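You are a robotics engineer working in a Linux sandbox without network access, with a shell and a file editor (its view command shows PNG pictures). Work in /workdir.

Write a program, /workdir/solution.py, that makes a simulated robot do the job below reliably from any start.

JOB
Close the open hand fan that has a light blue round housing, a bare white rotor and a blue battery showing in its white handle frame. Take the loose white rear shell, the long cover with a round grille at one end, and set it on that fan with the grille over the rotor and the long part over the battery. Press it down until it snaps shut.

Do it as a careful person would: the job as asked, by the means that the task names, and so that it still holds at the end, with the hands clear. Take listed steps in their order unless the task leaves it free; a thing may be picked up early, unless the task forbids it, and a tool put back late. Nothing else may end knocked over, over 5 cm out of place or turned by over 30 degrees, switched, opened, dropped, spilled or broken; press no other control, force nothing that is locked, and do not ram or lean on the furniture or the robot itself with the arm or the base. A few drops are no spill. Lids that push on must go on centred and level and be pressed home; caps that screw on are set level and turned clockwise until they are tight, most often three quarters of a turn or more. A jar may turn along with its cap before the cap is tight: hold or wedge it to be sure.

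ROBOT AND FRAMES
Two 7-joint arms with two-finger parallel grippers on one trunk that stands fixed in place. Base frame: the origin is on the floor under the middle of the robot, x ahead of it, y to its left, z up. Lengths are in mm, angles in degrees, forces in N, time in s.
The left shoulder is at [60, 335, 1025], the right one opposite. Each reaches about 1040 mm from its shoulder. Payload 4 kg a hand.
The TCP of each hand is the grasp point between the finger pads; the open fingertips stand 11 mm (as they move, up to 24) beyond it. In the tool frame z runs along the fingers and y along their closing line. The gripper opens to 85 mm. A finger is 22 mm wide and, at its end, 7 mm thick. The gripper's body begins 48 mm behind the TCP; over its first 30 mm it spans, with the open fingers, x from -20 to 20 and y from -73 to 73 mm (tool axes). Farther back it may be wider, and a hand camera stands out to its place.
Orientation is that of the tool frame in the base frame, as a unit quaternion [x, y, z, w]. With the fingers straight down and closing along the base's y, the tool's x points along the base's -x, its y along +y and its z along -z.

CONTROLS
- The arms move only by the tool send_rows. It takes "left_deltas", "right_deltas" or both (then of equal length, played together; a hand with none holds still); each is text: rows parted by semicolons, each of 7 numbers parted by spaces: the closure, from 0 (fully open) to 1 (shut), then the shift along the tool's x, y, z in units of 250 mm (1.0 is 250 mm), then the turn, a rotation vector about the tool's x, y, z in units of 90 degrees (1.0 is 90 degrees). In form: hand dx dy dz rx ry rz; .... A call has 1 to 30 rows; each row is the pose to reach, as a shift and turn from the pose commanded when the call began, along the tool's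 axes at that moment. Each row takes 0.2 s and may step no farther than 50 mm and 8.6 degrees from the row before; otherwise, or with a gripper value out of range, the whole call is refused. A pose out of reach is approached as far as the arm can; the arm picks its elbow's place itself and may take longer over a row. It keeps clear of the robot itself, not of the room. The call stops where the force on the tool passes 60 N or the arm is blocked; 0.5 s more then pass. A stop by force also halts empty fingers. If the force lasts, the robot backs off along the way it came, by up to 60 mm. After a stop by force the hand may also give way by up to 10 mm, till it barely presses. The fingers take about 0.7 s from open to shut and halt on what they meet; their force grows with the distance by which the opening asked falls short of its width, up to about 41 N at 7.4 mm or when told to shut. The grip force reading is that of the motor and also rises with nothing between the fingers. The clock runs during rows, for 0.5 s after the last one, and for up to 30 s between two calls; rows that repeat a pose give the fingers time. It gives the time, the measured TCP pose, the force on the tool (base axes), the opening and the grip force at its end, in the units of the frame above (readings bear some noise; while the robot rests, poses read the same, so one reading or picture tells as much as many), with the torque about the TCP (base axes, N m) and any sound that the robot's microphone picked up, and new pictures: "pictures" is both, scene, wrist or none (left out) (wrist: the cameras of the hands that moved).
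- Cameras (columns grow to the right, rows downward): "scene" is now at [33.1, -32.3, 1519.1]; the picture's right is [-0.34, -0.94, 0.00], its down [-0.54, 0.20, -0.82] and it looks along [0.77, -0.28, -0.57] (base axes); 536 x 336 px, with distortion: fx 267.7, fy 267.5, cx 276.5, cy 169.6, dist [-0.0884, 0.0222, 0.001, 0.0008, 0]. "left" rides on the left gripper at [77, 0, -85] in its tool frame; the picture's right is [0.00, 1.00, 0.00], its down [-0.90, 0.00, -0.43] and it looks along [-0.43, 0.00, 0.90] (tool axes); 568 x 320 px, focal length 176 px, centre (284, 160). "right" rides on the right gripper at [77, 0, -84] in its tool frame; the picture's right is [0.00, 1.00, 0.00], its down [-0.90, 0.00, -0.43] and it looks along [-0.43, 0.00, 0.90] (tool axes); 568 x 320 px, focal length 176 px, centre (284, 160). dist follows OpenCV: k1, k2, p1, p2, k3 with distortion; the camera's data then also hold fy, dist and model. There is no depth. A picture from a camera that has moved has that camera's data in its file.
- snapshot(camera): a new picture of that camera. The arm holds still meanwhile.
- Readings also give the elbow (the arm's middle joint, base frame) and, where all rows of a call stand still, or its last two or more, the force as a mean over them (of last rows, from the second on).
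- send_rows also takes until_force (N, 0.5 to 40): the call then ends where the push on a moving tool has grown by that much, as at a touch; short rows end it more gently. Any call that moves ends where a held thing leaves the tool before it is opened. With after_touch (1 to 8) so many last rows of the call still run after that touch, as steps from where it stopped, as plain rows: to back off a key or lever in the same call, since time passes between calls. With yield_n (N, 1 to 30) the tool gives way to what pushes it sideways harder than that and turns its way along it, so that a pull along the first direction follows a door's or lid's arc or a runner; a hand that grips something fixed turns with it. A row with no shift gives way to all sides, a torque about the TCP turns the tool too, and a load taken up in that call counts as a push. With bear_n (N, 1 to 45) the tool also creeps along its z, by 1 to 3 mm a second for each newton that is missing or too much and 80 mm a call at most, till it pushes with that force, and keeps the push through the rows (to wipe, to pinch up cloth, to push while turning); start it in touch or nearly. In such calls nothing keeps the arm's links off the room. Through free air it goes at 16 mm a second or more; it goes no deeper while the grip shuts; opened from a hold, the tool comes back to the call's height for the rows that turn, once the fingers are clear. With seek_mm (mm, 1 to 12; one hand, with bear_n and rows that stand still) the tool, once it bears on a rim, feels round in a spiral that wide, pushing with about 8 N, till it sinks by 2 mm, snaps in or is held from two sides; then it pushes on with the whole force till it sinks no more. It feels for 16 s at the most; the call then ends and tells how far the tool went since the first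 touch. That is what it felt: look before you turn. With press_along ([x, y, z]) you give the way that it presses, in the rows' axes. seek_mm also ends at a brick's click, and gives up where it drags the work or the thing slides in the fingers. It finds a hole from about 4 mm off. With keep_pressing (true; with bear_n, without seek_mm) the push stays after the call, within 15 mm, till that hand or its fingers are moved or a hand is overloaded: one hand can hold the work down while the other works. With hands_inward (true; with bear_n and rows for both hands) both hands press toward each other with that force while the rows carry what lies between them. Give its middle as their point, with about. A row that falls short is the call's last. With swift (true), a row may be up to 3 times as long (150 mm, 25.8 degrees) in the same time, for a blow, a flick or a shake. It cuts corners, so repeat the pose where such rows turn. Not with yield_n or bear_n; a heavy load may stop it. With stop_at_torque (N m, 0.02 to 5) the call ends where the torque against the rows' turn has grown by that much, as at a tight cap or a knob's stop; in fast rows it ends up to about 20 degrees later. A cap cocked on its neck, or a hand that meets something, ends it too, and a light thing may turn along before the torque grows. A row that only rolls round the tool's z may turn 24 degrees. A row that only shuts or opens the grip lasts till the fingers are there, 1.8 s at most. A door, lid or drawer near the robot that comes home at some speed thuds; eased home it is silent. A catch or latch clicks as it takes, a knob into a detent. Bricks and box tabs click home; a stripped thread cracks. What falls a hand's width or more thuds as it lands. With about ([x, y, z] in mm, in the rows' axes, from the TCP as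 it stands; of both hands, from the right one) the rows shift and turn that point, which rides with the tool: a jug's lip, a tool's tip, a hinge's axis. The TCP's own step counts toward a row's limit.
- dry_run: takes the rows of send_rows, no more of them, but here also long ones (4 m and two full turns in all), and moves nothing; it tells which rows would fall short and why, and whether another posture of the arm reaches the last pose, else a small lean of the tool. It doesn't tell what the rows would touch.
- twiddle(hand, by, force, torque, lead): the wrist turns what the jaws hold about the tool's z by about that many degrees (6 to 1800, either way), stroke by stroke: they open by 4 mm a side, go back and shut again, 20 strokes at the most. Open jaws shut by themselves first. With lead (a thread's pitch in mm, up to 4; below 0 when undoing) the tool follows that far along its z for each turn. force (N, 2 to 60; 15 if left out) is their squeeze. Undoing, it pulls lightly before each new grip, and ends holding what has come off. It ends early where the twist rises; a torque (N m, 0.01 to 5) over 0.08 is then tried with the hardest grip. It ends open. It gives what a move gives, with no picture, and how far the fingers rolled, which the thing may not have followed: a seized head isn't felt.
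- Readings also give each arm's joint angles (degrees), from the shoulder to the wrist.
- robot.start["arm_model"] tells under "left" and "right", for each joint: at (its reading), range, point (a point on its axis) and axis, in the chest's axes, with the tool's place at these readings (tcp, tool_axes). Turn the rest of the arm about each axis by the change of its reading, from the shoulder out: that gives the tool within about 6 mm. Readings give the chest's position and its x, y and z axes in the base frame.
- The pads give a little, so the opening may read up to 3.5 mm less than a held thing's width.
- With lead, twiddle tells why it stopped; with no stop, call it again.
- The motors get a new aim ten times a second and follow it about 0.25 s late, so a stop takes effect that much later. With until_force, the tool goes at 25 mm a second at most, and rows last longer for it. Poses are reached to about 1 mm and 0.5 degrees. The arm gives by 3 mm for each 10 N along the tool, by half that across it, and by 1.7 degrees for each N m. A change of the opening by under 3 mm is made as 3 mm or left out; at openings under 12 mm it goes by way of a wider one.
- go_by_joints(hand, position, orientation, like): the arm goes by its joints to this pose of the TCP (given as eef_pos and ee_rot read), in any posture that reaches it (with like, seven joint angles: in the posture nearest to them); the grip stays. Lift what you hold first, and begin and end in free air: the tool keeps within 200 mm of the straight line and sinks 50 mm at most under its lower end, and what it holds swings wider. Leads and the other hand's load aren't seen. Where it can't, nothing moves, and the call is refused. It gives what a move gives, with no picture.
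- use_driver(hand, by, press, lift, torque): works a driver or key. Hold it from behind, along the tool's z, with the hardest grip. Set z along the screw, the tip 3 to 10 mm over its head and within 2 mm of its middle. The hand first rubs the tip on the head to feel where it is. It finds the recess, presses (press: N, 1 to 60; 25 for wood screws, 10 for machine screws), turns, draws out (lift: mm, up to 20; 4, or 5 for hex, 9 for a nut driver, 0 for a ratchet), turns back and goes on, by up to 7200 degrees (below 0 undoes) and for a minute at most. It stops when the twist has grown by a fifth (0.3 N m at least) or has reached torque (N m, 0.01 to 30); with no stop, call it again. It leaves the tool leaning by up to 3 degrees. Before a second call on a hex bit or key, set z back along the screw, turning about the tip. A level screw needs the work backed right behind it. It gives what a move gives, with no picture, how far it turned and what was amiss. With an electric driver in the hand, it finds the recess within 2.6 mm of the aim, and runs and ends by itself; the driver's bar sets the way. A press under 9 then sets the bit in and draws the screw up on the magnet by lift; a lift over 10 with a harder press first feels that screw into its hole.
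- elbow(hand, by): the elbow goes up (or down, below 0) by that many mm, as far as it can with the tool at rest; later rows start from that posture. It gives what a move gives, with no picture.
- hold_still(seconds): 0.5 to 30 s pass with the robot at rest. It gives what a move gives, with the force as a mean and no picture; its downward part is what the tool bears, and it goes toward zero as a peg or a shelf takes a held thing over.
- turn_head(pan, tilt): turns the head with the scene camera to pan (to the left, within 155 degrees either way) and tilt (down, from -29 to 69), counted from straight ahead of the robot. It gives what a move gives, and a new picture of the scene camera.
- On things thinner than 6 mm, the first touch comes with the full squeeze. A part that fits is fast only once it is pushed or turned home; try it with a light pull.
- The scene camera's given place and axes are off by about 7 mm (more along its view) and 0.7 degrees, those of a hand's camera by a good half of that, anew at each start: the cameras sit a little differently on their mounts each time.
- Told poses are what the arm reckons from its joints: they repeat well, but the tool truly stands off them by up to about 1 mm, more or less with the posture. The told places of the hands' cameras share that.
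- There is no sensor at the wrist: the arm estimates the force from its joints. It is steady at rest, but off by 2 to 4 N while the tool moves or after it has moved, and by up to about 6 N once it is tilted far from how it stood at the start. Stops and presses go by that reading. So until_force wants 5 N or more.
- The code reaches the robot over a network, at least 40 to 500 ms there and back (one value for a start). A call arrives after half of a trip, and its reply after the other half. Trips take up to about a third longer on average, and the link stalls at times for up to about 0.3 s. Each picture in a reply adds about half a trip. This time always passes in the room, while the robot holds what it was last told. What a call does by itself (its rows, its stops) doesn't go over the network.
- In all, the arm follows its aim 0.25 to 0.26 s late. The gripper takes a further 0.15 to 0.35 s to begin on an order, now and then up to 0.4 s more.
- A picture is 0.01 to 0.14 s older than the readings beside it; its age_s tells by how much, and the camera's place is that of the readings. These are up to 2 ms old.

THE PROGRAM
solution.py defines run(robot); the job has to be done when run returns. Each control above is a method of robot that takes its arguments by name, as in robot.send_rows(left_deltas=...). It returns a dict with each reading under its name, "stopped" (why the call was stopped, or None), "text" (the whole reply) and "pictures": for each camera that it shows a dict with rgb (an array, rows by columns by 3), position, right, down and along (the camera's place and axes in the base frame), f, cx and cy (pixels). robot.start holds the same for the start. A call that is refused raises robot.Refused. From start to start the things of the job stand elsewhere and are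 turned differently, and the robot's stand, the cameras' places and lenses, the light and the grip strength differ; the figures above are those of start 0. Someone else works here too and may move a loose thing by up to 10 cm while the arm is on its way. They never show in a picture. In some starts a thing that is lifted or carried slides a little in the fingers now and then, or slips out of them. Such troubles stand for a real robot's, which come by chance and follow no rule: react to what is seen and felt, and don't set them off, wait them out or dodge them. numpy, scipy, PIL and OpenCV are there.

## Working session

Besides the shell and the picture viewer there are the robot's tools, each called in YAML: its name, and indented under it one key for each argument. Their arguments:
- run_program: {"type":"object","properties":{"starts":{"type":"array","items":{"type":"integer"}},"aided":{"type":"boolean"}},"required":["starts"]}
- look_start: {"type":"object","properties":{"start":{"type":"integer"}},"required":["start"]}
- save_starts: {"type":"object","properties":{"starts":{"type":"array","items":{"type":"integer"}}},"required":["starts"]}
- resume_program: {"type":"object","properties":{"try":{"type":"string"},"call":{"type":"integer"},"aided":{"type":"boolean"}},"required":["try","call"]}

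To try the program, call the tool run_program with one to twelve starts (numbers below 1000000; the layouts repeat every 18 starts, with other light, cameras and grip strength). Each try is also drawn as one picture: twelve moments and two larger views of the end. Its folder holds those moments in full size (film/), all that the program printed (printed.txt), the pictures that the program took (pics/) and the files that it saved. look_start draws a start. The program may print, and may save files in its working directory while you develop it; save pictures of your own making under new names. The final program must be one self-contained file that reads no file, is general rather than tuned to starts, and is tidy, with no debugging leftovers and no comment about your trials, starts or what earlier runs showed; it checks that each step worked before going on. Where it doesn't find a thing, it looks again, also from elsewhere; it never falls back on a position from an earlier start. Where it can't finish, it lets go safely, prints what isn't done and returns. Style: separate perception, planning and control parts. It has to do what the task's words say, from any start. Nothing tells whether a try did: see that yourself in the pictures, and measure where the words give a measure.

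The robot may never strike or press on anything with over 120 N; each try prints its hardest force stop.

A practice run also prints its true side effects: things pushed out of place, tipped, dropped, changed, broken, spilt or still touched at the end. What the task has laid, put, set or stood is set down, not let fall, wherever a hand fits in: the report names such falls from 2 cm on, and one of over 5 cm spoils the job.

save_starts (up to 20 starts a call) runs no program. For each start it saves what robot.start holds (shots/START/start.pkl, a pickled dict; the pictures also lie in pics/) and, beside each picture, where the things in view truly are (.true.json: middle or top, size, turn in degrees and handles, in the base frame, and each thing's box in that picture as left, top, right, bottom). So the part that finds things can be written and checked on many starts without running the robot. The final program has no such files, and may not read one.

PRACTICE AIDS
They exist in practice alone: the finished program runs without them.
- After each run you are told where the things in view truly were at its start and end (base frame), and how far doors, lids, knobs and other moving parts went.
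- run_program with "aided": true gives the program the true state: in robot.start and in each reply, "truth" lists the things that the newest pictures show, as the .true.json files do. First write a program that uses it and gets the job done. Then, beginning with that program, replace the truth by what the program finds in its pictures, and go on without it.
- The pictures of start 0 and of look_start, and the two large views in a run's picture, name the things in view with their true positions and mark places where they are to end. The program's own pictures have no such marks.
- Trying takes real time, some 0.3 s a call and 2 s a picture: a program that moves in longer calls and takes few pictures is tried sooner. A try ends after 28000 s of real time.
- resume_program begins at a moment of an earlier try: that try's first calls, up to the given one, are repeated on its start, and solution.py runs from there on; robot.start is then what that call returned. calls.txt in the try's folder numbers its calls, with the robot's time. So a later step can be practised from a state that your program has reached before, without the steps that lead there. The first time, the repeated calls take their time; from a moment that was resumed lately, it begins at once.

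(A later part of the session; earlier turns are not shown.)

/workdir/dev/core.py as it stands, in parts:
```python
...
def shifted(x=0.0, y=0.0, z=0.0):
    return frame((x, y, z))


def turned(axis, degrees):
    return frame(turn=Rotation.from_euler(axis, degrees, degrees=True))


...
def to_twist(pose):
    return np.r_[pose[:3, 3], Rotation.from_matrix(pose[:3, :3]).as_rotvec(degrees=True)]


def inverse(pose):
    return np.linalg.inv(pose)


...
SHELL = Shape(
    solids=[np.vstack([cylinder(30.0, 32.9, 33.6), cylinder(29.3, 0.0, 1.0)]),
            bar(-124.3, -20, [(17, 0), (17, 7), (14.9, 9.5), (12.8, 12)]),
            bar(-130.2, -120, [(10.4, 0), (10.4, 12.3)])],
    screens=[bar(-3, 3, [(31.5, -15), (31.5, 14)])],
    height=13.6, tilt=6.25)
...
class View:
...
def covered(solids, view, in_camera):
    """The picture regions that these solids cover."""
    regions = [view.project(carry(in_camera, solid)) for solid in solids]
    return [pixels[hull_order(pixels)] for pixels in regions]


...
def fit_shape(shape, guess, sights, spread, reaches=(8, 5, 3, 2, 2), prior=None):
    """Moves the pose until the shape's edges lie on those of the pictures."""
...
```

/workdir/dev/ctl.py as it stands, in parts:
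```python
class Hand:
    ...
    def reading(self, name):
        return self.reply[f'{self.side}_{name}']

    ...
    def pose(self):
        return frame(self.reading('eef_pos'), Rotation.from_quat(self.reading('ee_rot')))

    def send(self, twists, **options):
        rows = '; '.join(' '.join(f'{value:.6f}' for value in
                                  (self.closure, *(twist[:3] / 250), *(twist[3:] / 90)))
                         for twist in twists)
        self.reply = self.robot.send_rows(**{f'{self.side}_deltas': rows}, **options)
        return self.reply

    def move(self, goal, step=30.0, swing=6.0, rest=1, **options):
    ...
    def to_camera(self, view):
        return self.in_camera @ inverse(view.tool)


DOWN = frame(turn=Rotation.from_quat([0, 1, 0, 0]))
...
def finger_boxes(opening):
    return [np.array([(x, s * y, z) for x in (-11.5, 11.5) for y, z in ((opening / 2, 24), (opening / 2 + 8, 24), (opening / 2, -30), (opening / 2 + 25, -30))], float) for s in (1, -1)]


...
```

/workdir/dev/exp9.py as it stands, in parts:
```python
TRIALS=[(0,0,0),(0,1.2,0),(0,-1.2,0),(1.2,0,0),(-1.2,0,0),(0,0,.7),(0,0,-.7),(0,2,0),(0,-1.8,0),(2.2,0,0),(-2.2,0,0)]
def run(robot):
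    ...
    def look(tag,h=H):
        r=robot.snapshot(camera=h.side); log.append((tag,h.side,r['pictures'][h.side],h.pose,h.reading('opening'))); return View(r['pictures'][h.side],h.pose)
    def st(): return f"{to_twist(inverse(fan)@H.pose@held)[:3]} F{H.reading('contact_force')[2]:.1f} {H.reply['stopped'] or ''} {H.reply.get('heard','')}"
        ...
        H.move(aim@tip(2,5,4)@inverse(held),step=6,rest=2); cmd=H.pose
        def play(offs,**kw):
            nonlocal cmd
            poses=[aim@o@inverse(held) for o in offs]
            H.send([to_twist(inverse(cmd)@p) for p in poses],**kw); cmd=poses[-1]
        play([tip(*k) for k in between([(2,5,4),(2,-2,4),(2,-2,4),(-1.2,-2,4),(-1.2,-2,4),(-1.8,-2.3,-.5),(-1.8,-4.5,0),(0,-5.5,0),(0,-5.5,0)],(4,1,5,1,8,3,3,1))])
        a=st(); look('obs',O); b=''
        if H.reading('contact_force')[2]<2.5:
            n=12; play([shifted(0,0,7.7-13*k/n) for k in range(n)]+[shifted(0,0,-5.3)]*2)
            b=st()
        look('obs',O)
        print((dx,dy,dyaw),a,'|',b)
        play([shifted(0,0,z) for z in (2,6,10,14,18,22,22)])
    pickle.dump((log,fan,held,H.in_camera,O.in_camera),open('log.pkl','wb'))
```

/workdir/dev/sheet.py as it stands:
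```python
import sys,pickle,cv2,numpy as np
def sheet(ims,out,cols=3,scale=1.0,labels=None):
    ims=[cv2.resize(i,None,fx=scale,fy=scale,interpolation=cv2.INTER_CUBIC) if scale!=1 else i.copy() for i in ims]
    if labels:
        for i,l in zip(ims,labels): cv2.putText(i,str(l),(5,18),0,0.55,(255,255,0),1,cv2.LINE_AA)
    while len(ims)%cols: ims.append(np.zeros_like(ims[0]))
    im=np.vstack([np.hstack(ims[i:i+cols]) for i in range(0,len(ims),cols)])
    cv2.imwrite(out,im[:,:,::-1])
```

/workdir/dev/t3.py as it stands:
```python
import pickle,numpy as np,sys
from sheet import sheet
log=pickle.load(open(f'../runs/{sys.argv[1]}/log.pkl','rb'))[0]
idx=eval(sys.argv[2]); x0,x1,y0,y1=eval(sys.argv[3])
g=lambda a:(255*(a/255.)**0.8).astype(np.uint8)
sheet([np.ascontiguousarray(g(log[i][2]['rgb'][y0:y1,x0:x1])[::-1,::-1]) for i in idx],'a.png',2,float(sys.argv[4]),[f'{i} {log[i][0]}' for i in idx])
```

resume_program:
  try: "008_start2"
  call: 33

```text
start 2: the program ran to its end; ended at 236 s after 112 calls; force stops 0; side effects: shell is still touched; picture: runs/015_start2/film.png
truly, at the start (base frame, mm): handle frame middle [786.0, -72.0, 781.0], turned -88.0 degrees; battery cell middle [751.0, -73.0, 777.0], turned -88.0 degrees; packed fan box middle [810.0, -255.0, 799.0], turned -90.0 degrees; rear shell middle [733.0, 120.0, 779.0], turned -90.0 degrees; fan rotor middle [836.0, -70.0, 796.0], turned to 0.0 degrees (shut 0.0, open 360.0); box lid middle [810.0, -411.0, 881.0], turned to 100.0 degrees (shut 0.0, open 170.0); open hand fan middle [838.0, -70.0, 776.0], turned -88.0 degrees; empty fan box middle [810.0, -365.0, 799.0], turned -90.0 degrees; driver lever middle [831.0, 303.0, 802.0], turned to -0.0 degrees (shut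 0.0, open 7.0); electric screwdriver middle [822.0, 300.0, 778.0], turned -71.0 degrees
truly, at the end (base frame, mm): handle frame middle [784.0, -72.0, 781.0], turned -91.0 degrees; rear shell middle [776.0, -68.0, 818.0], turned -94.0 degrees; fan rotor middle [834.0, -73.0, 796.0], turned to -0.5 degrees (shut 0.0, open 360.0); motor lead middle [800.0, -74.0, 787.0]; motor plug middle [791.0, -65.0, 784.0], turned -91.0 degrees; fan button middle [798.0, -89.0, 780.0], slid to -0.0 (shut 0.0, open 1.0); open hand fan middle [836.0, -73.0, 776.0], turned -91.0 degrees; battery cell middle [749.0, -71.0, 777.0], turned -91.0 degrees; charger switch middle [969.0, -112.0, 787.0], turned to -0.0 degrees (shut 0.0, open 20.0); packed fan box middle [810.0, -255.0, 799.0], turned -90.0 degrees; cell charger middle [995.0, -90.0, 780.0], turned -90.0 degrees; rubber stamp middle [970.0, -235.0, 798.0], turned -90.0 degrees; direction slide middle [772.0, 283.0, 799.0], slid to 0.0 (shut 0.0, open 6.0); cell charger cord middle [1066.0, -50.0, 769.0]; driver lever middle [831.0, 303.0, 802.0], turned to -0.0 degrees (shut 0.0, open 7.0); electric screwdriver middle [822.0, 300.0, 778.0], turned -71.0 degrees
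truly, parts that move: fan rotor turns from 0 (shut) to 360 (open) degrees: 0 at the start, -0.5 to 0 on the way, -0.5 at the end; box lid turns from 0 (shut) to 170 (open) degrees: 100 at the start, 100 to 100 on the way, 100 at the end; driver lever turns from 0 (shut) to 7 (open) degrees: -0 at the start, -0 to -0 on the way, -0 at the end; fan button slides from 0 (shut) to 1 (open) mm: -0 at the start, -0 to -0 on the way, -0 at the end; charger switch turns from 0 (shut) to 20 (open) degrees: -0 at the start, -0 to -0 on the way, -0 at the end; direction slide slides from 0 (shut) to 6 (open) mm: 0 at the start, 0 to 0 on the way, 0 at the end; third left small parts cabinet drawer slides from 0 (shut) to 125 (open) mm: 0 at the start, 0 to 0 on the way, 0 at the end
   held [ 0.15 -0.89 -0.16  1.02  0.2   0.14] fan moved [-0.07  0.11  0.  ] 0.79 187
(0, 0, 0) [-0.34 -0.45  8.23] F0.2   | [0.87 0.09 0.62] F6.1  
   held [ 0.07 -0.29  0.03  0.27  0.24  0.17] fan moved [-0.32  0.3  -0.59] 0.82 192
(0, 1.2, 0) [-0.73  0.41  8.49] F0.1   | [1.43 2.68 3.56] F9.1  
   held [-0.11 -0.16 -0.74 -0.65  0.8   0.7 ] fan moved [-1.47  0.65  1.18] 0.8 185
(0, -1.2, 0) [-0.19 -1.77  7.71] F-0.9   | [ 0.86 -1.33  0.95] F9.8  
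   held [-0.04 -0.09  0.01 -0.2   0.27  0.49] fan moved [ 0.07 -2.04 -1.62] 0.8 190
(1.2, 0, 0) [1.09 0.07 7.85] F-0.4   | [2.86 0.13 1.09] F6.3  
   held [-0.03 -0.03  0.34  0.36 -0.16  0.65] fan moved [-0.98 -0.25 -0.22] 0.79 184
(-1.2, 0, 0) [-1.71 -0.08  8.04] F-0.3   | [0.57 1.18 3.74] F11.0  
   held [-0.07 -0.03 -0.19 -0.4   0.82  0.41] fan moved [ 0.72  0.29 -0.33] 0.66 154
(0, 0, 0.7) [0.07 0.26 7.82] F-0.7   | [2.43 0.53 2.68] F7.5  
   held [-0.07 -0.02 -0.36  0.07  0.71  0.21] fan moved [-1.96  0.44  0.69] 0.79 185
(0, 0, -0.7) [ 0.24 -0.04  7.56] F-1.0   | [0.96 1.39 2.95] F8.3  
   held [ 0.02  0.03  0.42 -0.12 -0.56  0.05] fan moved [ 1.05 -0.02 -0.01] 0.81 188
(0, 2, 0) [-0.05  2.16  8.21] F-2.1   | [1.03 2.88 2.64] F8.3  
   held [-0.1   0.11 -0.2   0.37  0.8   0.22] fan moved [0.24 1.15 0.7 ] 0.8 187
(0, -1.8, 0) [-0.13 -2.01  8.3 ] F0.8   | [ 1.15 -0.08  3.07] F9.0  
   held [ 0.06 -0.05  0.53 -0.58 -0.85  0.09] fan moved [ 1.24 -1.12 -1.09] 0.81 192
(2.2, 0, 0) [ 2.34 -0.13  6.87] F-0.8   | [3.34 0.   0.52] F7.8  
   held [ 0.02 -0.12  0.17 -0.19 -0.27  0.16] fan moved [-0.22 -0.38 -0.08] 0.81 189
(-2.2, 0, 0) [-2.91 -0.52  6.89] F-0.4   | [-0.89  0.12  0.41] F7.2
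```

```bash
cd /workdir/dev && python t3.py 015_start2 "[3,6,7,19,23,27,31,35]" "(190,370,45,140)" 4.6
```

```text
(no output)
```

View /workdir/dev/a.png

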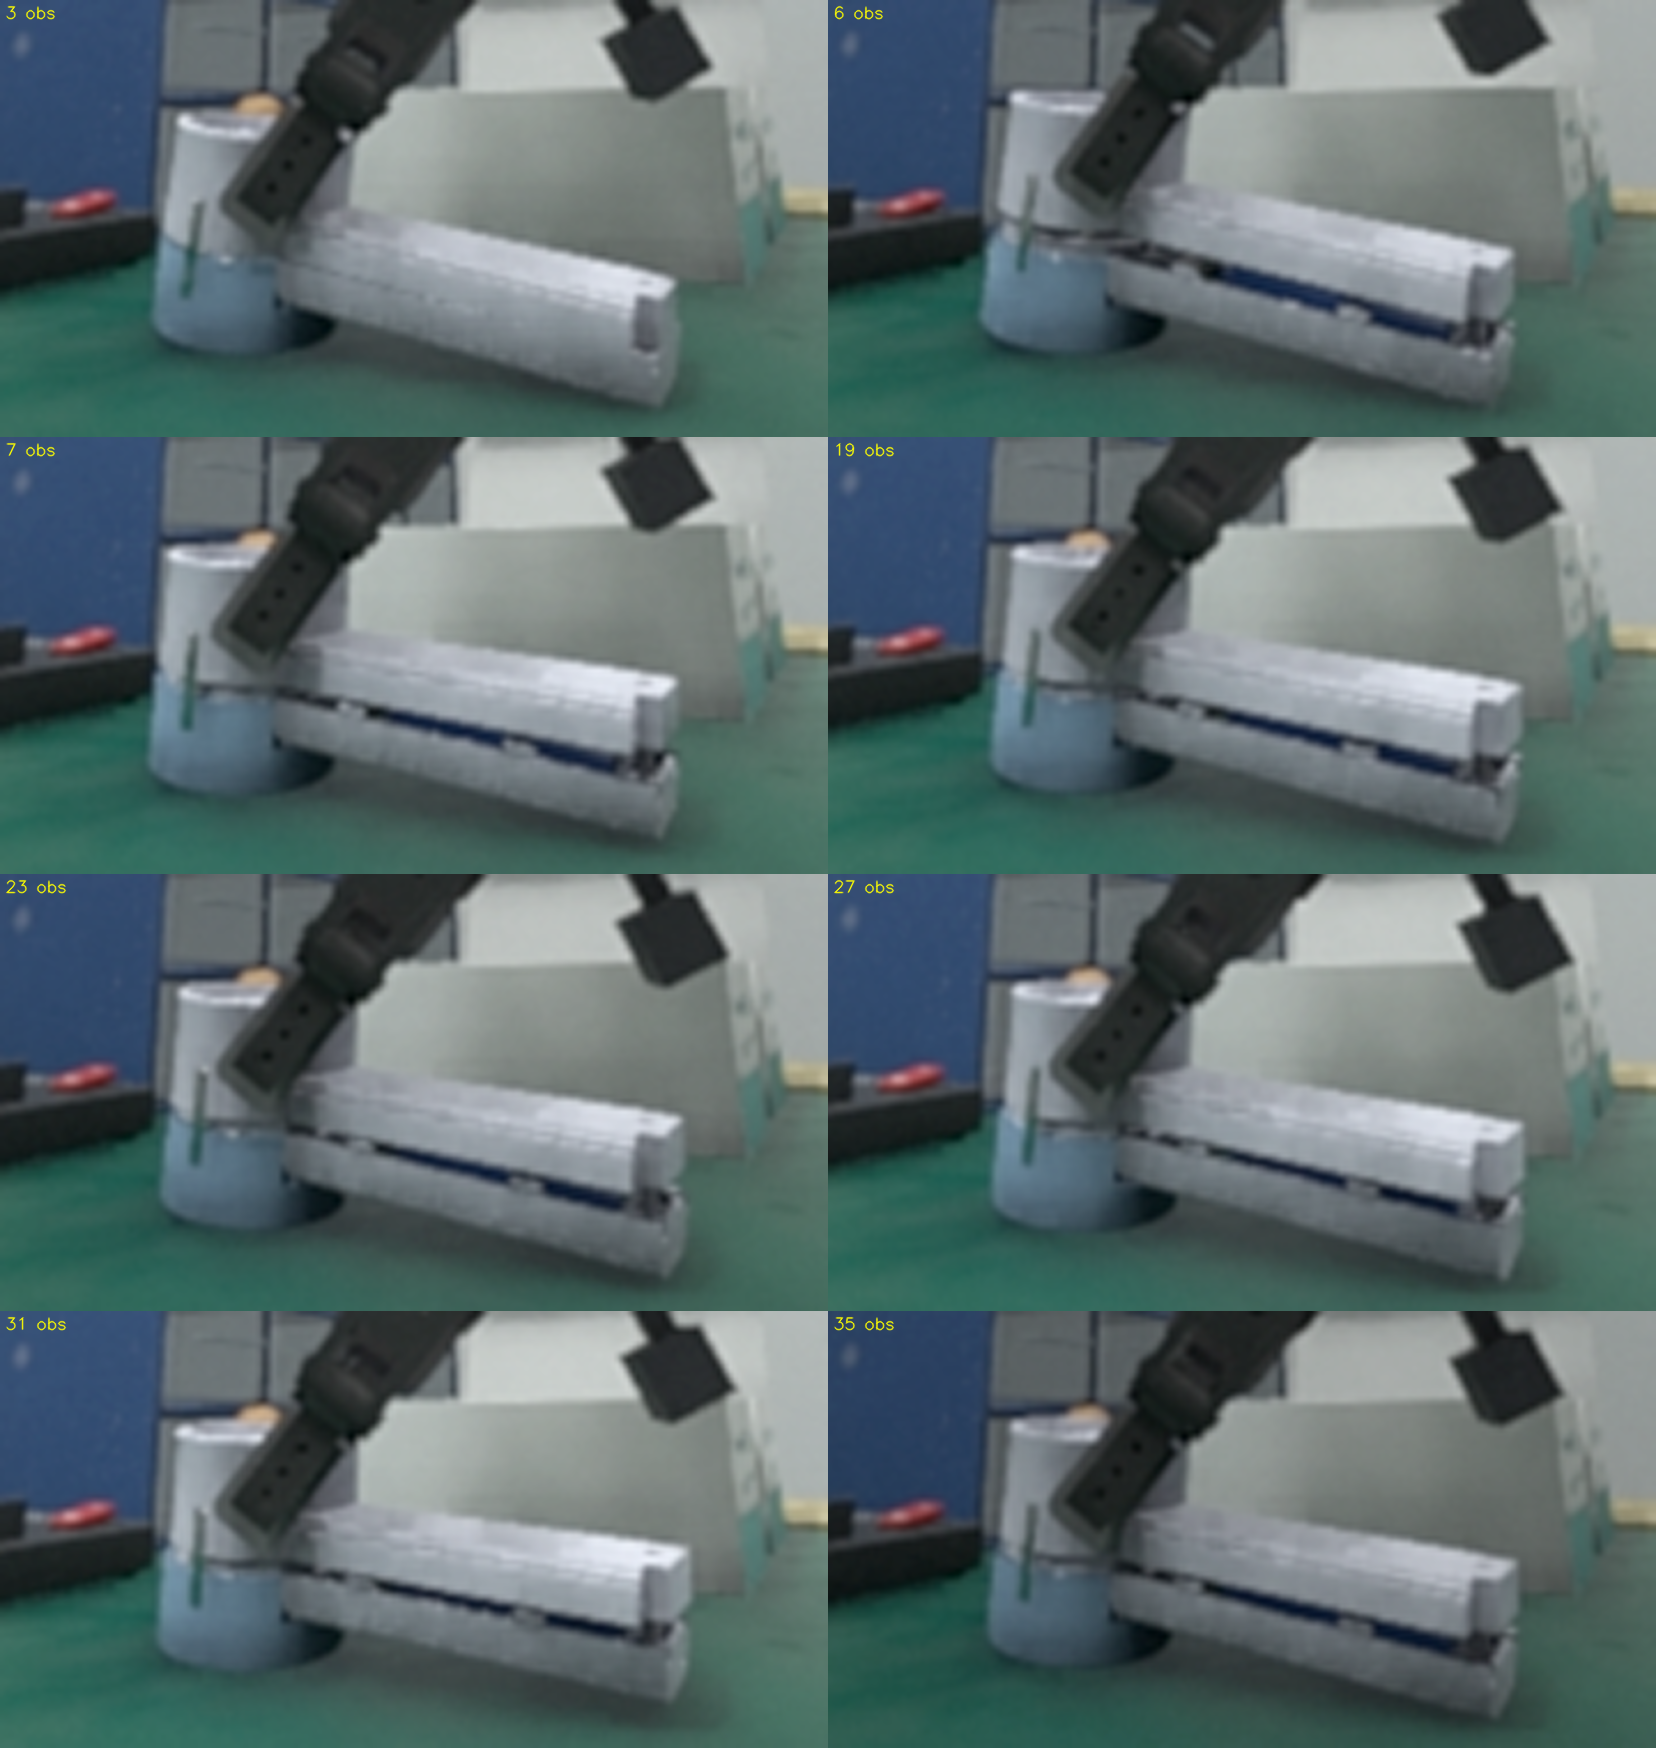

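```bash
cd /workdir && python - <<'E'
s=open('dev/exp9.py').read()
s=s.replace("TRIALS=[(0,0,0),(0,1.2,0),(0,-1.2,0),(1.2,0,0),(-1.2,0,0),(0,0,.7),(0,0,-.7),(0,2,0),(0,-1.8,0),(2.2,0,0),(-2.2,0,0)]","TRIALS=[(0,1.2,0),(0,-1.2,0),(-1.2,0,0),(0,0,.7),(0,0,-.7),(0,2,0),(0,-1.8,0),(0,0,1.),(0,0,-1.),(0,0,0)]")
s=s.replace("            n=12; play([shifted(0,0,7.7-13*k/n) for k in range(n)]+[shifted(0,0,-5.3)]*2)\n",
"""            n=24; play([shifted(0,0,7.7-3.7*k/n)@turned('z',1.3*np.sin(k*np.pi/6)) for k in range(n)]+[shifted(0,0,4)]*2)
            a+=' | '+st(); look('obs',O)
            n=10; play([shifted(0,0,4-9*k/n) for k in range(n)]+[shifted(0,0,-5)]*2)
""")
open('dev/exp9.py','w').write(s)
E
cat dev/core.py dev/ctl.py dev/exp9.py > solution.py
```

```text
(no output)
```

resume_program:
  try: "008_start2"
  call: 33

```text
start 2: the program ran to its end; ended at 267 s after 119 calls; force stops 0; side effects: housing was pushed out of place; shell is still touched; picture: runs/016_start2/film.png
truly, at the start (base frame, mm): handle frame middle [786.0, -72.0, 781.0], turned -88.0 degrees; battery cell middle [751.0, -73.0, 777.0], turned -88.0 degrees; packed fan box middle [810.0, -255.0, 799.0], turned -90.0 degrees; rear shell middle [733.0, 120.0, 779.0], turned -90.0 degrees; fan rotor middle [836.0, -70.0, 796.0], turned to 0.0 degrees (shut 0.0, open 360.0); box lid middle [810.0, -411.0, 881.0], turned to 100.0 degrees (shut 0.0, open 170.0); open hand fan middle [838.0, -70.0, 776.0], turned -88.0 degrees; empty fan box middle [810.0, -365.0, 799.0], turned -90.0 degrees; driver lever middle [831.0, 303.0, 802.0], turned to -0.0 degrees (shut 0.0, open 7.0); electric screwdriver middle [822.0, 300.0, 778.0], turned -71.0 degrees
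truly, at the end (base frame, mm): handle frame middle [795.0, -56.0, 781.0], turned -129.0 degrees; rear shell middle [781.0, -78.0, 816.0], turned -100.0 degrees; fan rotor middle [834.0, -87.0, 796.0], turned to -0.4 degrees (shut 0.0, open 360.0); fan button middle [795.0, -78.0, 780.0], slid to -0.0 (shut 0.0, open 1.0); open hand fan middle [836.0, -89.0, 776.0], turned -129.0 degrees; battery cell middle [768.0, -34.0, 777.0], turned -129.0 degrees; charger switch middle [969.0, -112.0, 787.0], turned to -0.0 degrees (shut 0.0, open 20.0); packed fan box middle [810.0, -255.0, 799.0], turned -90.0 degrees; cell charger middle [995.0, -90.0, 780.0], turned -90.0 degrees; rubber stamp middle [970.0, -235.0, 798.0], turned -90.0 degrees; cell charger cord middle [1066.0, -50.0, 769.0]; driver lever middle [831.0, 303.0, 802.0], turned to -0.0 degrees (shut 0.0, open 7.0); electric screwdriver middle [822.0, 300.0, 778.0], turned -71.0 degrees; empty fan box middle [810.0, -365.0, 799.0], turned -90.0 degrees; cell charger plug middle [1112.0, -10.0, 830.0], turned -90.0 degrees; third left small parts cabinet drawer middle [1075.0, -235.0, 862.0], slid to 0.0 (shut 0.0, open 125.0)
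truly, parts that move: fan rotor turns from 0 (shut) to 360 (open) degrees: 0 at the start, -0.4 to 0.4 on the way, -0.4 at the end; box lid turns from 0 (shut) to 170 (open) degrees: 100 at the start, 100 to 100 on the way, 100 at the end; driver lever turns from 0 (shut) to 7 (open) degrees: -0 at the start, -0 to -0 on the way, -0 at the end; fan button slides from 0 (shut) to 1 (open) mm: -0 at the start, -0 to -0 on the way, -0 at the end; charger switch turns from 0 (shut) to 20 (open) degrees: -0 at the start, -0 to -0 on the way, -0 at the end; direction slide slides from 0 (shut) to 6 (open) mm: 0 at the start, 0 to 0 on the way, 0 at the end; third left small parts cabinet drawer slides from 0 (shut) to 125 (open) mm: 0 at the start, 0 to 0 on the way, 0 at the end
   held [ 0.01 -0.13 -0.12  1.41 -1.98 -0.8 ] fan moved [0.19 0.1  0.01] 0.81 190
(0, 1.2, 0) [-0.2   0.81  8.17] F-0.5   | [-0.    0.98  3.85] F-2.2   | [0.79 0.92 0.21] F3.3  
   held [ 0.01  0.09  0.11  1.01 -1.16 -1.13] fan moved [ 0.14  0.59 -0.58] 0.8 184
(0, -1.2, 0) [ 0.35 -1.44  7.51] F-0.1   | [ 0.05 -1.08  3.72] F-1.9   | [ 0.9  -0.84  0.47] F6.1  
   held [ 0.01 -0.04 -0.14  0.37  0.11 -0.29] fan moved [ 1.02 -0.47 -0.76] 0.78 180
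(-1.2, 0, 0) [-1.8  -0.12  7.04] F-0.9   | [-1.11 -0.01  4.52] F1.2   | [0.49 0.91 3.24] F10.2  
   held [-0.19 -0.14 -0.59 -0.24  1.2   0.87] fan moved [ 1.   -0.38  2.01] 0.78 177
(0, 0, 0.7) [-1.03  0.38  7.14] F-0.7   | [-0.56 -0.31  3.76] F0.1   | [0.67 0.55 2.82] F8.4  
   held [-0.28 -0.23 -1.27 -1.1   1.64  0.77] fan moved [-0.62 -0.84 -0.55] 0.79 183
(0, 0, -0.7) [-0.59  0.09  7.27] F0.1   | [-0.35 -0.14  4.43] F-1.8   | [0.62 0.83 2.69] F7.4  
   held [-0.04 -0.09 -0.11 -0.15  0.34  0.35] fan moved [ 1.38 -2.19 -1.56] 0.81 189
(0, 2, 0) [-0.2   1.52  7.63] F-0.6   | [-0.36  1.62  3.72] F-0.3   | [0.74 2.37 2.26] F7.8  
   held [-0.07 -0.01 -0.    0.02  0.14  0.71] fan moved [ 0.64 -0.75 -2.04] 0.79 186
(0, -1.8, 0) [ 0.26 -1.55  9.22] F2.2   | [ 1.15 -0.87  8.49] F6.4   | [ 2.6  -1.11  7.86] F13.5  
   held [-0.05 -0.    0.01  0.06  0.03  0.83] fan moved [-1.88 -5.12 -0.79] 0.28 64
(0, 0, 1.0) [-0.02  0.41  7.62] F-0.4   | [-0.77  0.82  4.75] F1.8   | [0.91 1.57 3.02] F8.9  
   held [-0.07  0.22  0.03 -0.46  0.84  0.25] fan moved [ 1.09 -1.4  -0.04] 0.24 55
(0, 0, -1.0) [ 0.37 -0.09  9.18] F2.0   | [0.79 1.01 8.3 ] F5.2   | [2.9  0.89 7.63] F13.6  
   held [-0.04  0.09  0.09 -0.24  0.25  0.4 ] fan moved [-1.53 -4.5   0.67] 0.28 67
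(0, 0, 0) [0.93 0.01 9.44] F3.2   |
```

```bash
cd /workdir && sed -n 44,56p runs/015_start2/calls.txt | tr '\n' ';'; cat > dev/exp10.py <<'E'

def run(robot):
    log0,fan,held,hc,oc=pickle.load(open('/workdir/runs/008_start2/log.pkl','rb'))
    H=Hand(robot,'right'); O=Hand(robot,'left'); H.in_camera=hc; O.in_camera=oc
    H.closure=1.0
    H.reply=O.reply=robot.hold_still(seconds=0.5)
    log=[]
    def look(tag,h=H):
        r=robot.snapshot(camera=h.side); log.append((tag,h.side,r['pictures'][h.side],h.pose,h.reading('opening'))); return View(r['pictures'][h.side],h.pose)
    def st(tag): print(tag,H.reading('eef_pos'),H.reading('contact_force'),H.reading('opening'),H.reply['stopped'] or '',H.reply.get('heard',''))
    print(to_twist(inverse(fan)@H.pose@held)); st('start'); look('start',O)
    H.send([np.r_[inverse(H.pose)[:3,:3]@fan[:3,2]*7,0,0,0]]*3); st('eased')
    H.closure=1-75/85; H.send([np.zeros(6)]*2); st('open'); look('open',O)
    H.move(shifted(z=45)@H.pose,step=10); v1=look('up'); look('up',O)
    def top(x,z,lean,ext): return fan@shifted(x,0,z)@turned('y',-lean)@DOWN@shifted(z=-ext)
    H.closure=1-60/85
    H.move(top(-90,60,20,23.2)); v2=look('above'); st('above'); print(H.reading('joint angles'))
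    sg=[(v,H.to_camera(v),covered(finger_boxes(o),v,hc)) for v,o in ((v1,75),(v2,60))]
    f=fit_shape(SHELL,fan@shifted(z=2),sg,(3,3,3,2,2,2),(5,3,2,2)); print('shell',to_twist(inverse(fan)@f.pose),f.support)
    H.move(top(-90,-6,20,23.2),step=8); st('down'); look('down',O)
    H.closure=1-30/85; H.send([np.zeros(6)]*3); st('pinch'); look('pinch',O)
    H.closure=1-55/85; H.send([np.zeros(6)]*2); st('open'); look('open',O)
    H.move(top(-90,35,20,23.2),step=10); look('clear',O)
    H.closure=1.0
    H.move(top(-48,28,20,24),step=10,rest=3); st('above'); look('above',O)
    d=inverse(H.pose)[:3,:3]@[0,0,-1.]
    H.send([np.r_[d*2*k,0,0,0] for k in range(1,15)],until_force=5); st('touch'); look('touch',O)
    for f in (12,18,22,26,30,35):
        H.send([np.zeros(6)]*8,bear_n=f,press_along=list(d)); st(f); look(str(f),O)
        if 'heard' in H.reply['text']: print(H.reply['text'][-300:]); print([k for k in H.reply if 'hear' in k]); break
    H.move(shifted(z=60)@H.pose,step=10); look('end',O); look('end')
    pickle.dump((log,fan,held,H.in_camera,O.in_camera),open('log.pkl','wb'))
E
cat dev/core.py dev/ctl.py dev/exp10.py > solution.py
```

```text
44 59.1 s snapshot;45 61.3 s send_rows;46 62.9 s send_rows;47 63.1 s snapshot;48 64.5 s send_rows;49 64.8 s snapshot;50 66.5 s send_rows;51 73.2 s send_rows;52 73.4 s snapshot;53 77.1 s send_rows;54 77.3 s snapshot;55 79.5 s send_rows;56 81.1 s send_rows;
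```

resume_program:
  try: "015_start2"
  call: 54

```text
start 2: the program ran to its end; ended at 123 s after 37 calls; force stops 0; side effects: none; picture: runs/017_start2/film.png
truly, at the start (base frame, mm): handle frame middle [786.0, -72.0, 781.0], turned -88.0 degrees; battery cell middle [751.0, -73.0, 777.0], turned -88.0 degrees; packed fan box middle [810.0, -255.0, 799.0], turned -90.0 degrees; rear shell middle [733.0, 120.0, 779.0], turned -90.0 degrees; fan rotor middle [836.0, -70.0, 796.0], turned to 0.0 degrees (shut 0.0, open 360.0); box lid middle [810.0, -411.0, 881.0], turned to 100.0 degrees (shut 0.0, open 170.0); open hand fan middle [838.0, -70.0, 776.0], turned -88.0 degrees; empty fan box middle [810.0, -365.0, 799.0], turned -90.0 degrees; driver lever middle [831.0, 303.0, 802.0], turned to -0.0 degrees (shut 0.0, open 7.0); electric screwdriver middle [822.0, 300.0, 778.0], turned -71.0 degrees
truly, at the end (base frame, mm): handle frame middle [792.0, -68.0, 781.0], turned -89.0 degrees; rear shell middle [792.0, -68.0, 793.0], turned -89.0 degrees; open hand fan middle [844.0, -67.0, 776.0], turned -89.0 degrees; packed fan box middle [810.0, -255.0, 799.0], turned -90.0 degrees; charger switch middle [969.0, -112.0, 787.0], turned to -0.0 degrees (shut 0.0, open 20.0); cell charger middle [995.0, -90.0, 780.0], turned -90.0 degrees; rubber stamp middle [970.0, -235.0, 798.0], turned -90.0 degrees; driver lever middle [831.0, 303.0, 802.0], turned to -0.0 degrees (shut 0.0, open 7.0); electric screwdriver middle [822.0, 300.0, 778.0], turned -71.0 degrees; empty fan box middle [810.0, -365.0, 799.0], turned -90.0 degrees; cell charger cord middle [1066.0, -50.0, 769.0]; cell charger plug middle [1112.0, -10.0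, 830.0], turned -90.0 degrees; third left small parts cabinet drawer middle [1075.0, -235.0, 862.0], slid to 0.0 (shut 0.0, open 125.0); air speed tester middle [1054.0, 142.0, 778.0], turned -90.0 degrees; box lid middle [810.0, -411.0, 881.0], turned to 100.0 degrees (shut 0.0, open 170.0); bottom left small parts cabinet drawer middle [1075.0, -235.0, 789.0], slid to 0.0 (shut 0.0, open 125.0)
truly, parts that move: fan rotor turns from 0 (shut) to 360 (open) degrees: 0 at the start, -0.3 to 0 on the way, -0.2 at the end; box lid turns from 0 (shut) to 170 (open) degrees: 100 at the start, 100 to 100 on the way, 100 at the end; driver lever turns from 0 (shut) to 7 (open) degrees: -0 at the start, -0 to -0 on the way, -0 at the end; fan button slides from 0 (shut) to 1 (open) mm: -0 at the start, -0 to -0 on the way, -0 at the end; charger switch turns from 0 (shut) to 20 (open) degrees: -0 at the start, -0 to -0 on the way, -0 at the end; direction slide slides from 0 (shut) to 6 (open) mm: 0 at the start, 0 to 0 on the way, 0 at the end; third left small parts cabinet drawer slides from 0 (shut) to 125 (open) mm: 0 at the start, 0 to 0 on the way, 0 at the end; driver bit turns from 0 (shut) to 360 (open) degrees: 0 at the start, 0 to 0 on the way, 0 at the end
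[ 1.1   4.23  3.65 -1.09 -0.63 -1.07]
start [825.0, -71.3, 817.6] [-1.1, -1.7, 8.8] 59.6  
eased [824.7, -71.9, 817.8] [2.0, -1.5, 2.9] 59.6  
open [824.6, -71.7, 819.1] [0.8, -1.4, -1.1] 75.6  
above [727.3, -74.2, 857.2] [-0.3, -0.4, -0.6] 60.4  
[14.6, 51.3, -22.5, 73.3, 47.8, 40.3, 123.5]
shell [ 0.41  1.78  3.06  1.14 -2.16  0.65] 0.3958333333333333
down [737.7, -72.4, 792.0] [-1.2, -1.5, 0.2] 60.4  
pinch [737.6, -72.6, 792.5] [-0.4, -2.6, 0.2] 34.0  
open [737.6, -72.5, 792.5] [-0.6, -1.9, 0.3] 55.2  
above [773.7, -73.2, 832.4] [-0.1, -0.5, 1.6] 0.0  
touch [774.8, -72.5, 822.2] [0.1, -1.4, -0.1] 0.0 stopped in row 9 (right hand): the force on the tool changed by as much as was asked; the commanded pose now lies on the row's line, as far along as the tool got 
12 [775.7, -71.8, 821.4] [-2.6, -2.5, 11.5] 0.0  
18 [778.0, -71.1, 820.2] [-2.6, -1.4, 17.7] 0.0  
22 [778.9, -70.5, 820.1] [-2.9, -2.3, 21.3] 0.0  
26 [779.4, -70.1, 819.9] [-2.8, -2.5, 26.4] 0.0  
30 [780.5, -69.6, 819.9] [-3.7, -2.9, 30.6] 0.0  
35 [781.5, -69.7, 819.3] [-3.3, -3.0, 34.0] 0.0  snap
ngles: [14.0, 59.6, -22.3, 63.8, 49.0, 38.1, 126.8]
right_elbow: [412.1, -248.1, 1240.0]
right joints allow a turn about the tool's z of: [360.0, -50.0]
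chest position: [-0.9, -0.1, 1024.9]
chest axes: [[1.0, 0.0, 0.0009], [0.0, 1.0, 0.0], [-0.0009, 0.0, 1.0]]
head pan, tilt: [8.3, 51.1]
heard: snap
['heard']
```

```bash
cd /workdir/dev && python t3.py 017_start2 "[1,5,6,7,8,10,11,12,15,17]" "(190,370,45,140)" 4.2
```

```text
(no output)
```

View /workdir/dev/a.png

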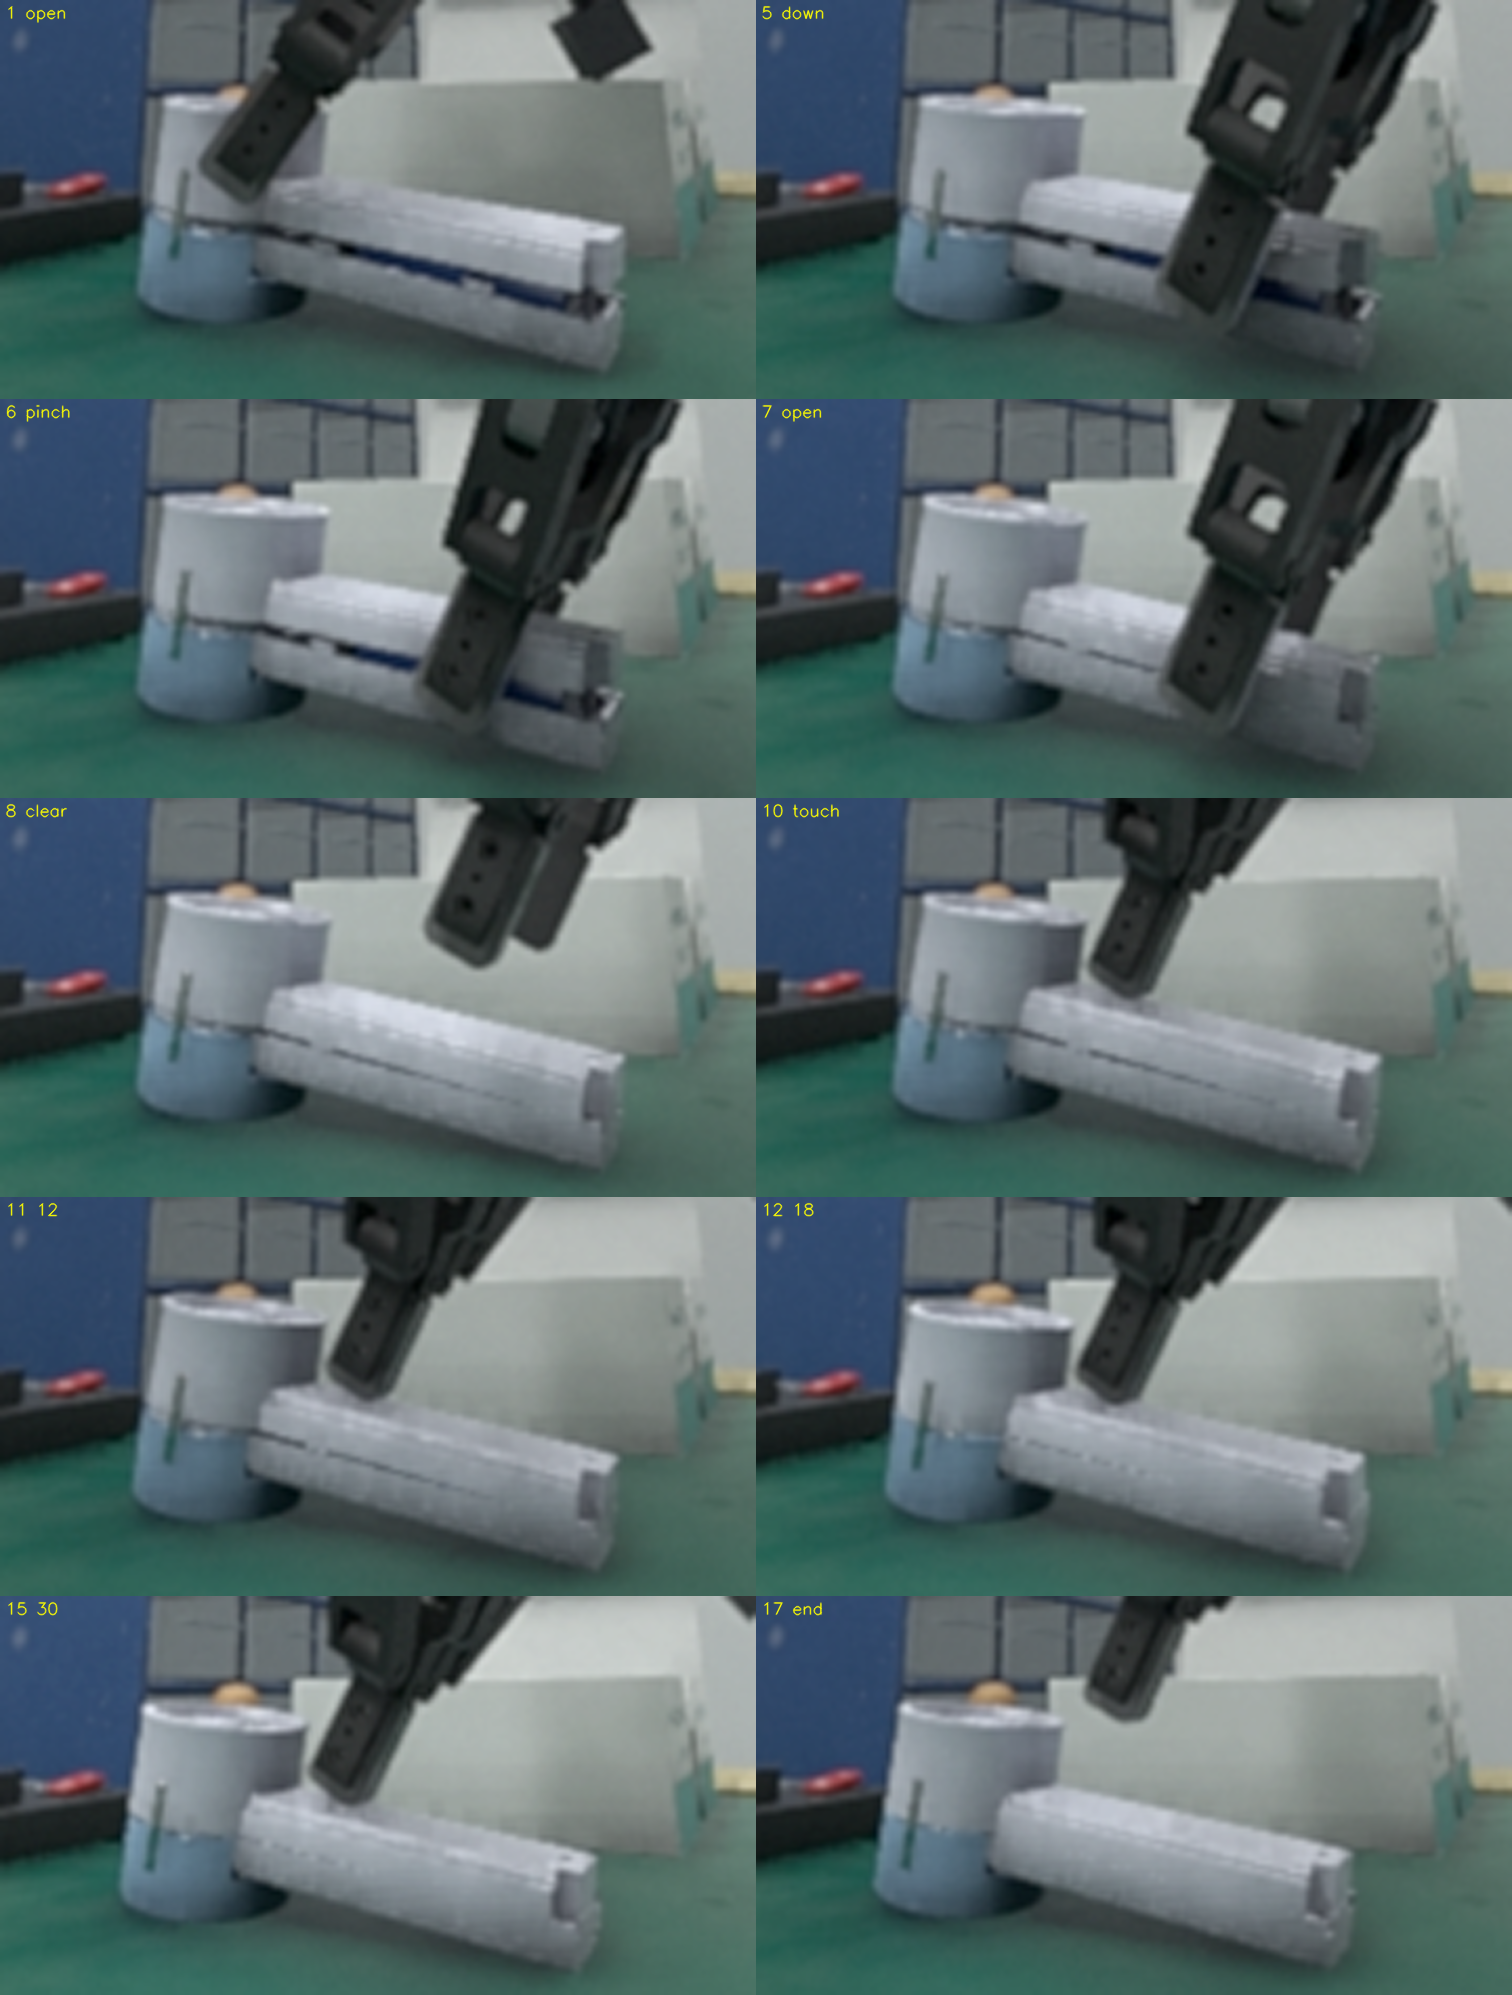

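```bash
cd /workdir && cat > dev/exp11.py <<'E'

def run(robot):
    H=Hand(robot,'right'); O=Hand(robot,'left')
    log=[]
    def look(tag,h=H):
        r=robot.snapshot(camera=h.side); log.append((tag,h.side,r['pictures'][h.side],h.pose,h.reading('opening')))
    for h in (H,O): log.append(('start',h.side,robot.start['pictures'][h.side],h.pose,h.reading('opening')))
    for h,y in ((H,-140),(O,140)):
        P=shifted(670,y,1020)@turned('y',-12)@DOWN
        h.move(P); print(to_twist(inverse(P)@h.pose),h.reading('joint angles'))
    look('survey',H); look('survey',O)
    P=shifted(670,480,1020)@turned('z',10)@turned('y',-12)@DOWN
    O.move(P); look('survey2',O)
    P=shifted(640,200,1020)@turned('z',35)@turned('y',-25)@DOWN
    H.move(P); look('survey2',H); print(to_twist(inverse(P)@H.pose),H.reading('joint angles'))
    pickle.dump((log,robot.start['truth']),open('log.pkl','wb'))
E
cat dev/core.py dev/ctl.py dev/exp11.py > solution.py
```

```text
(no output)
```

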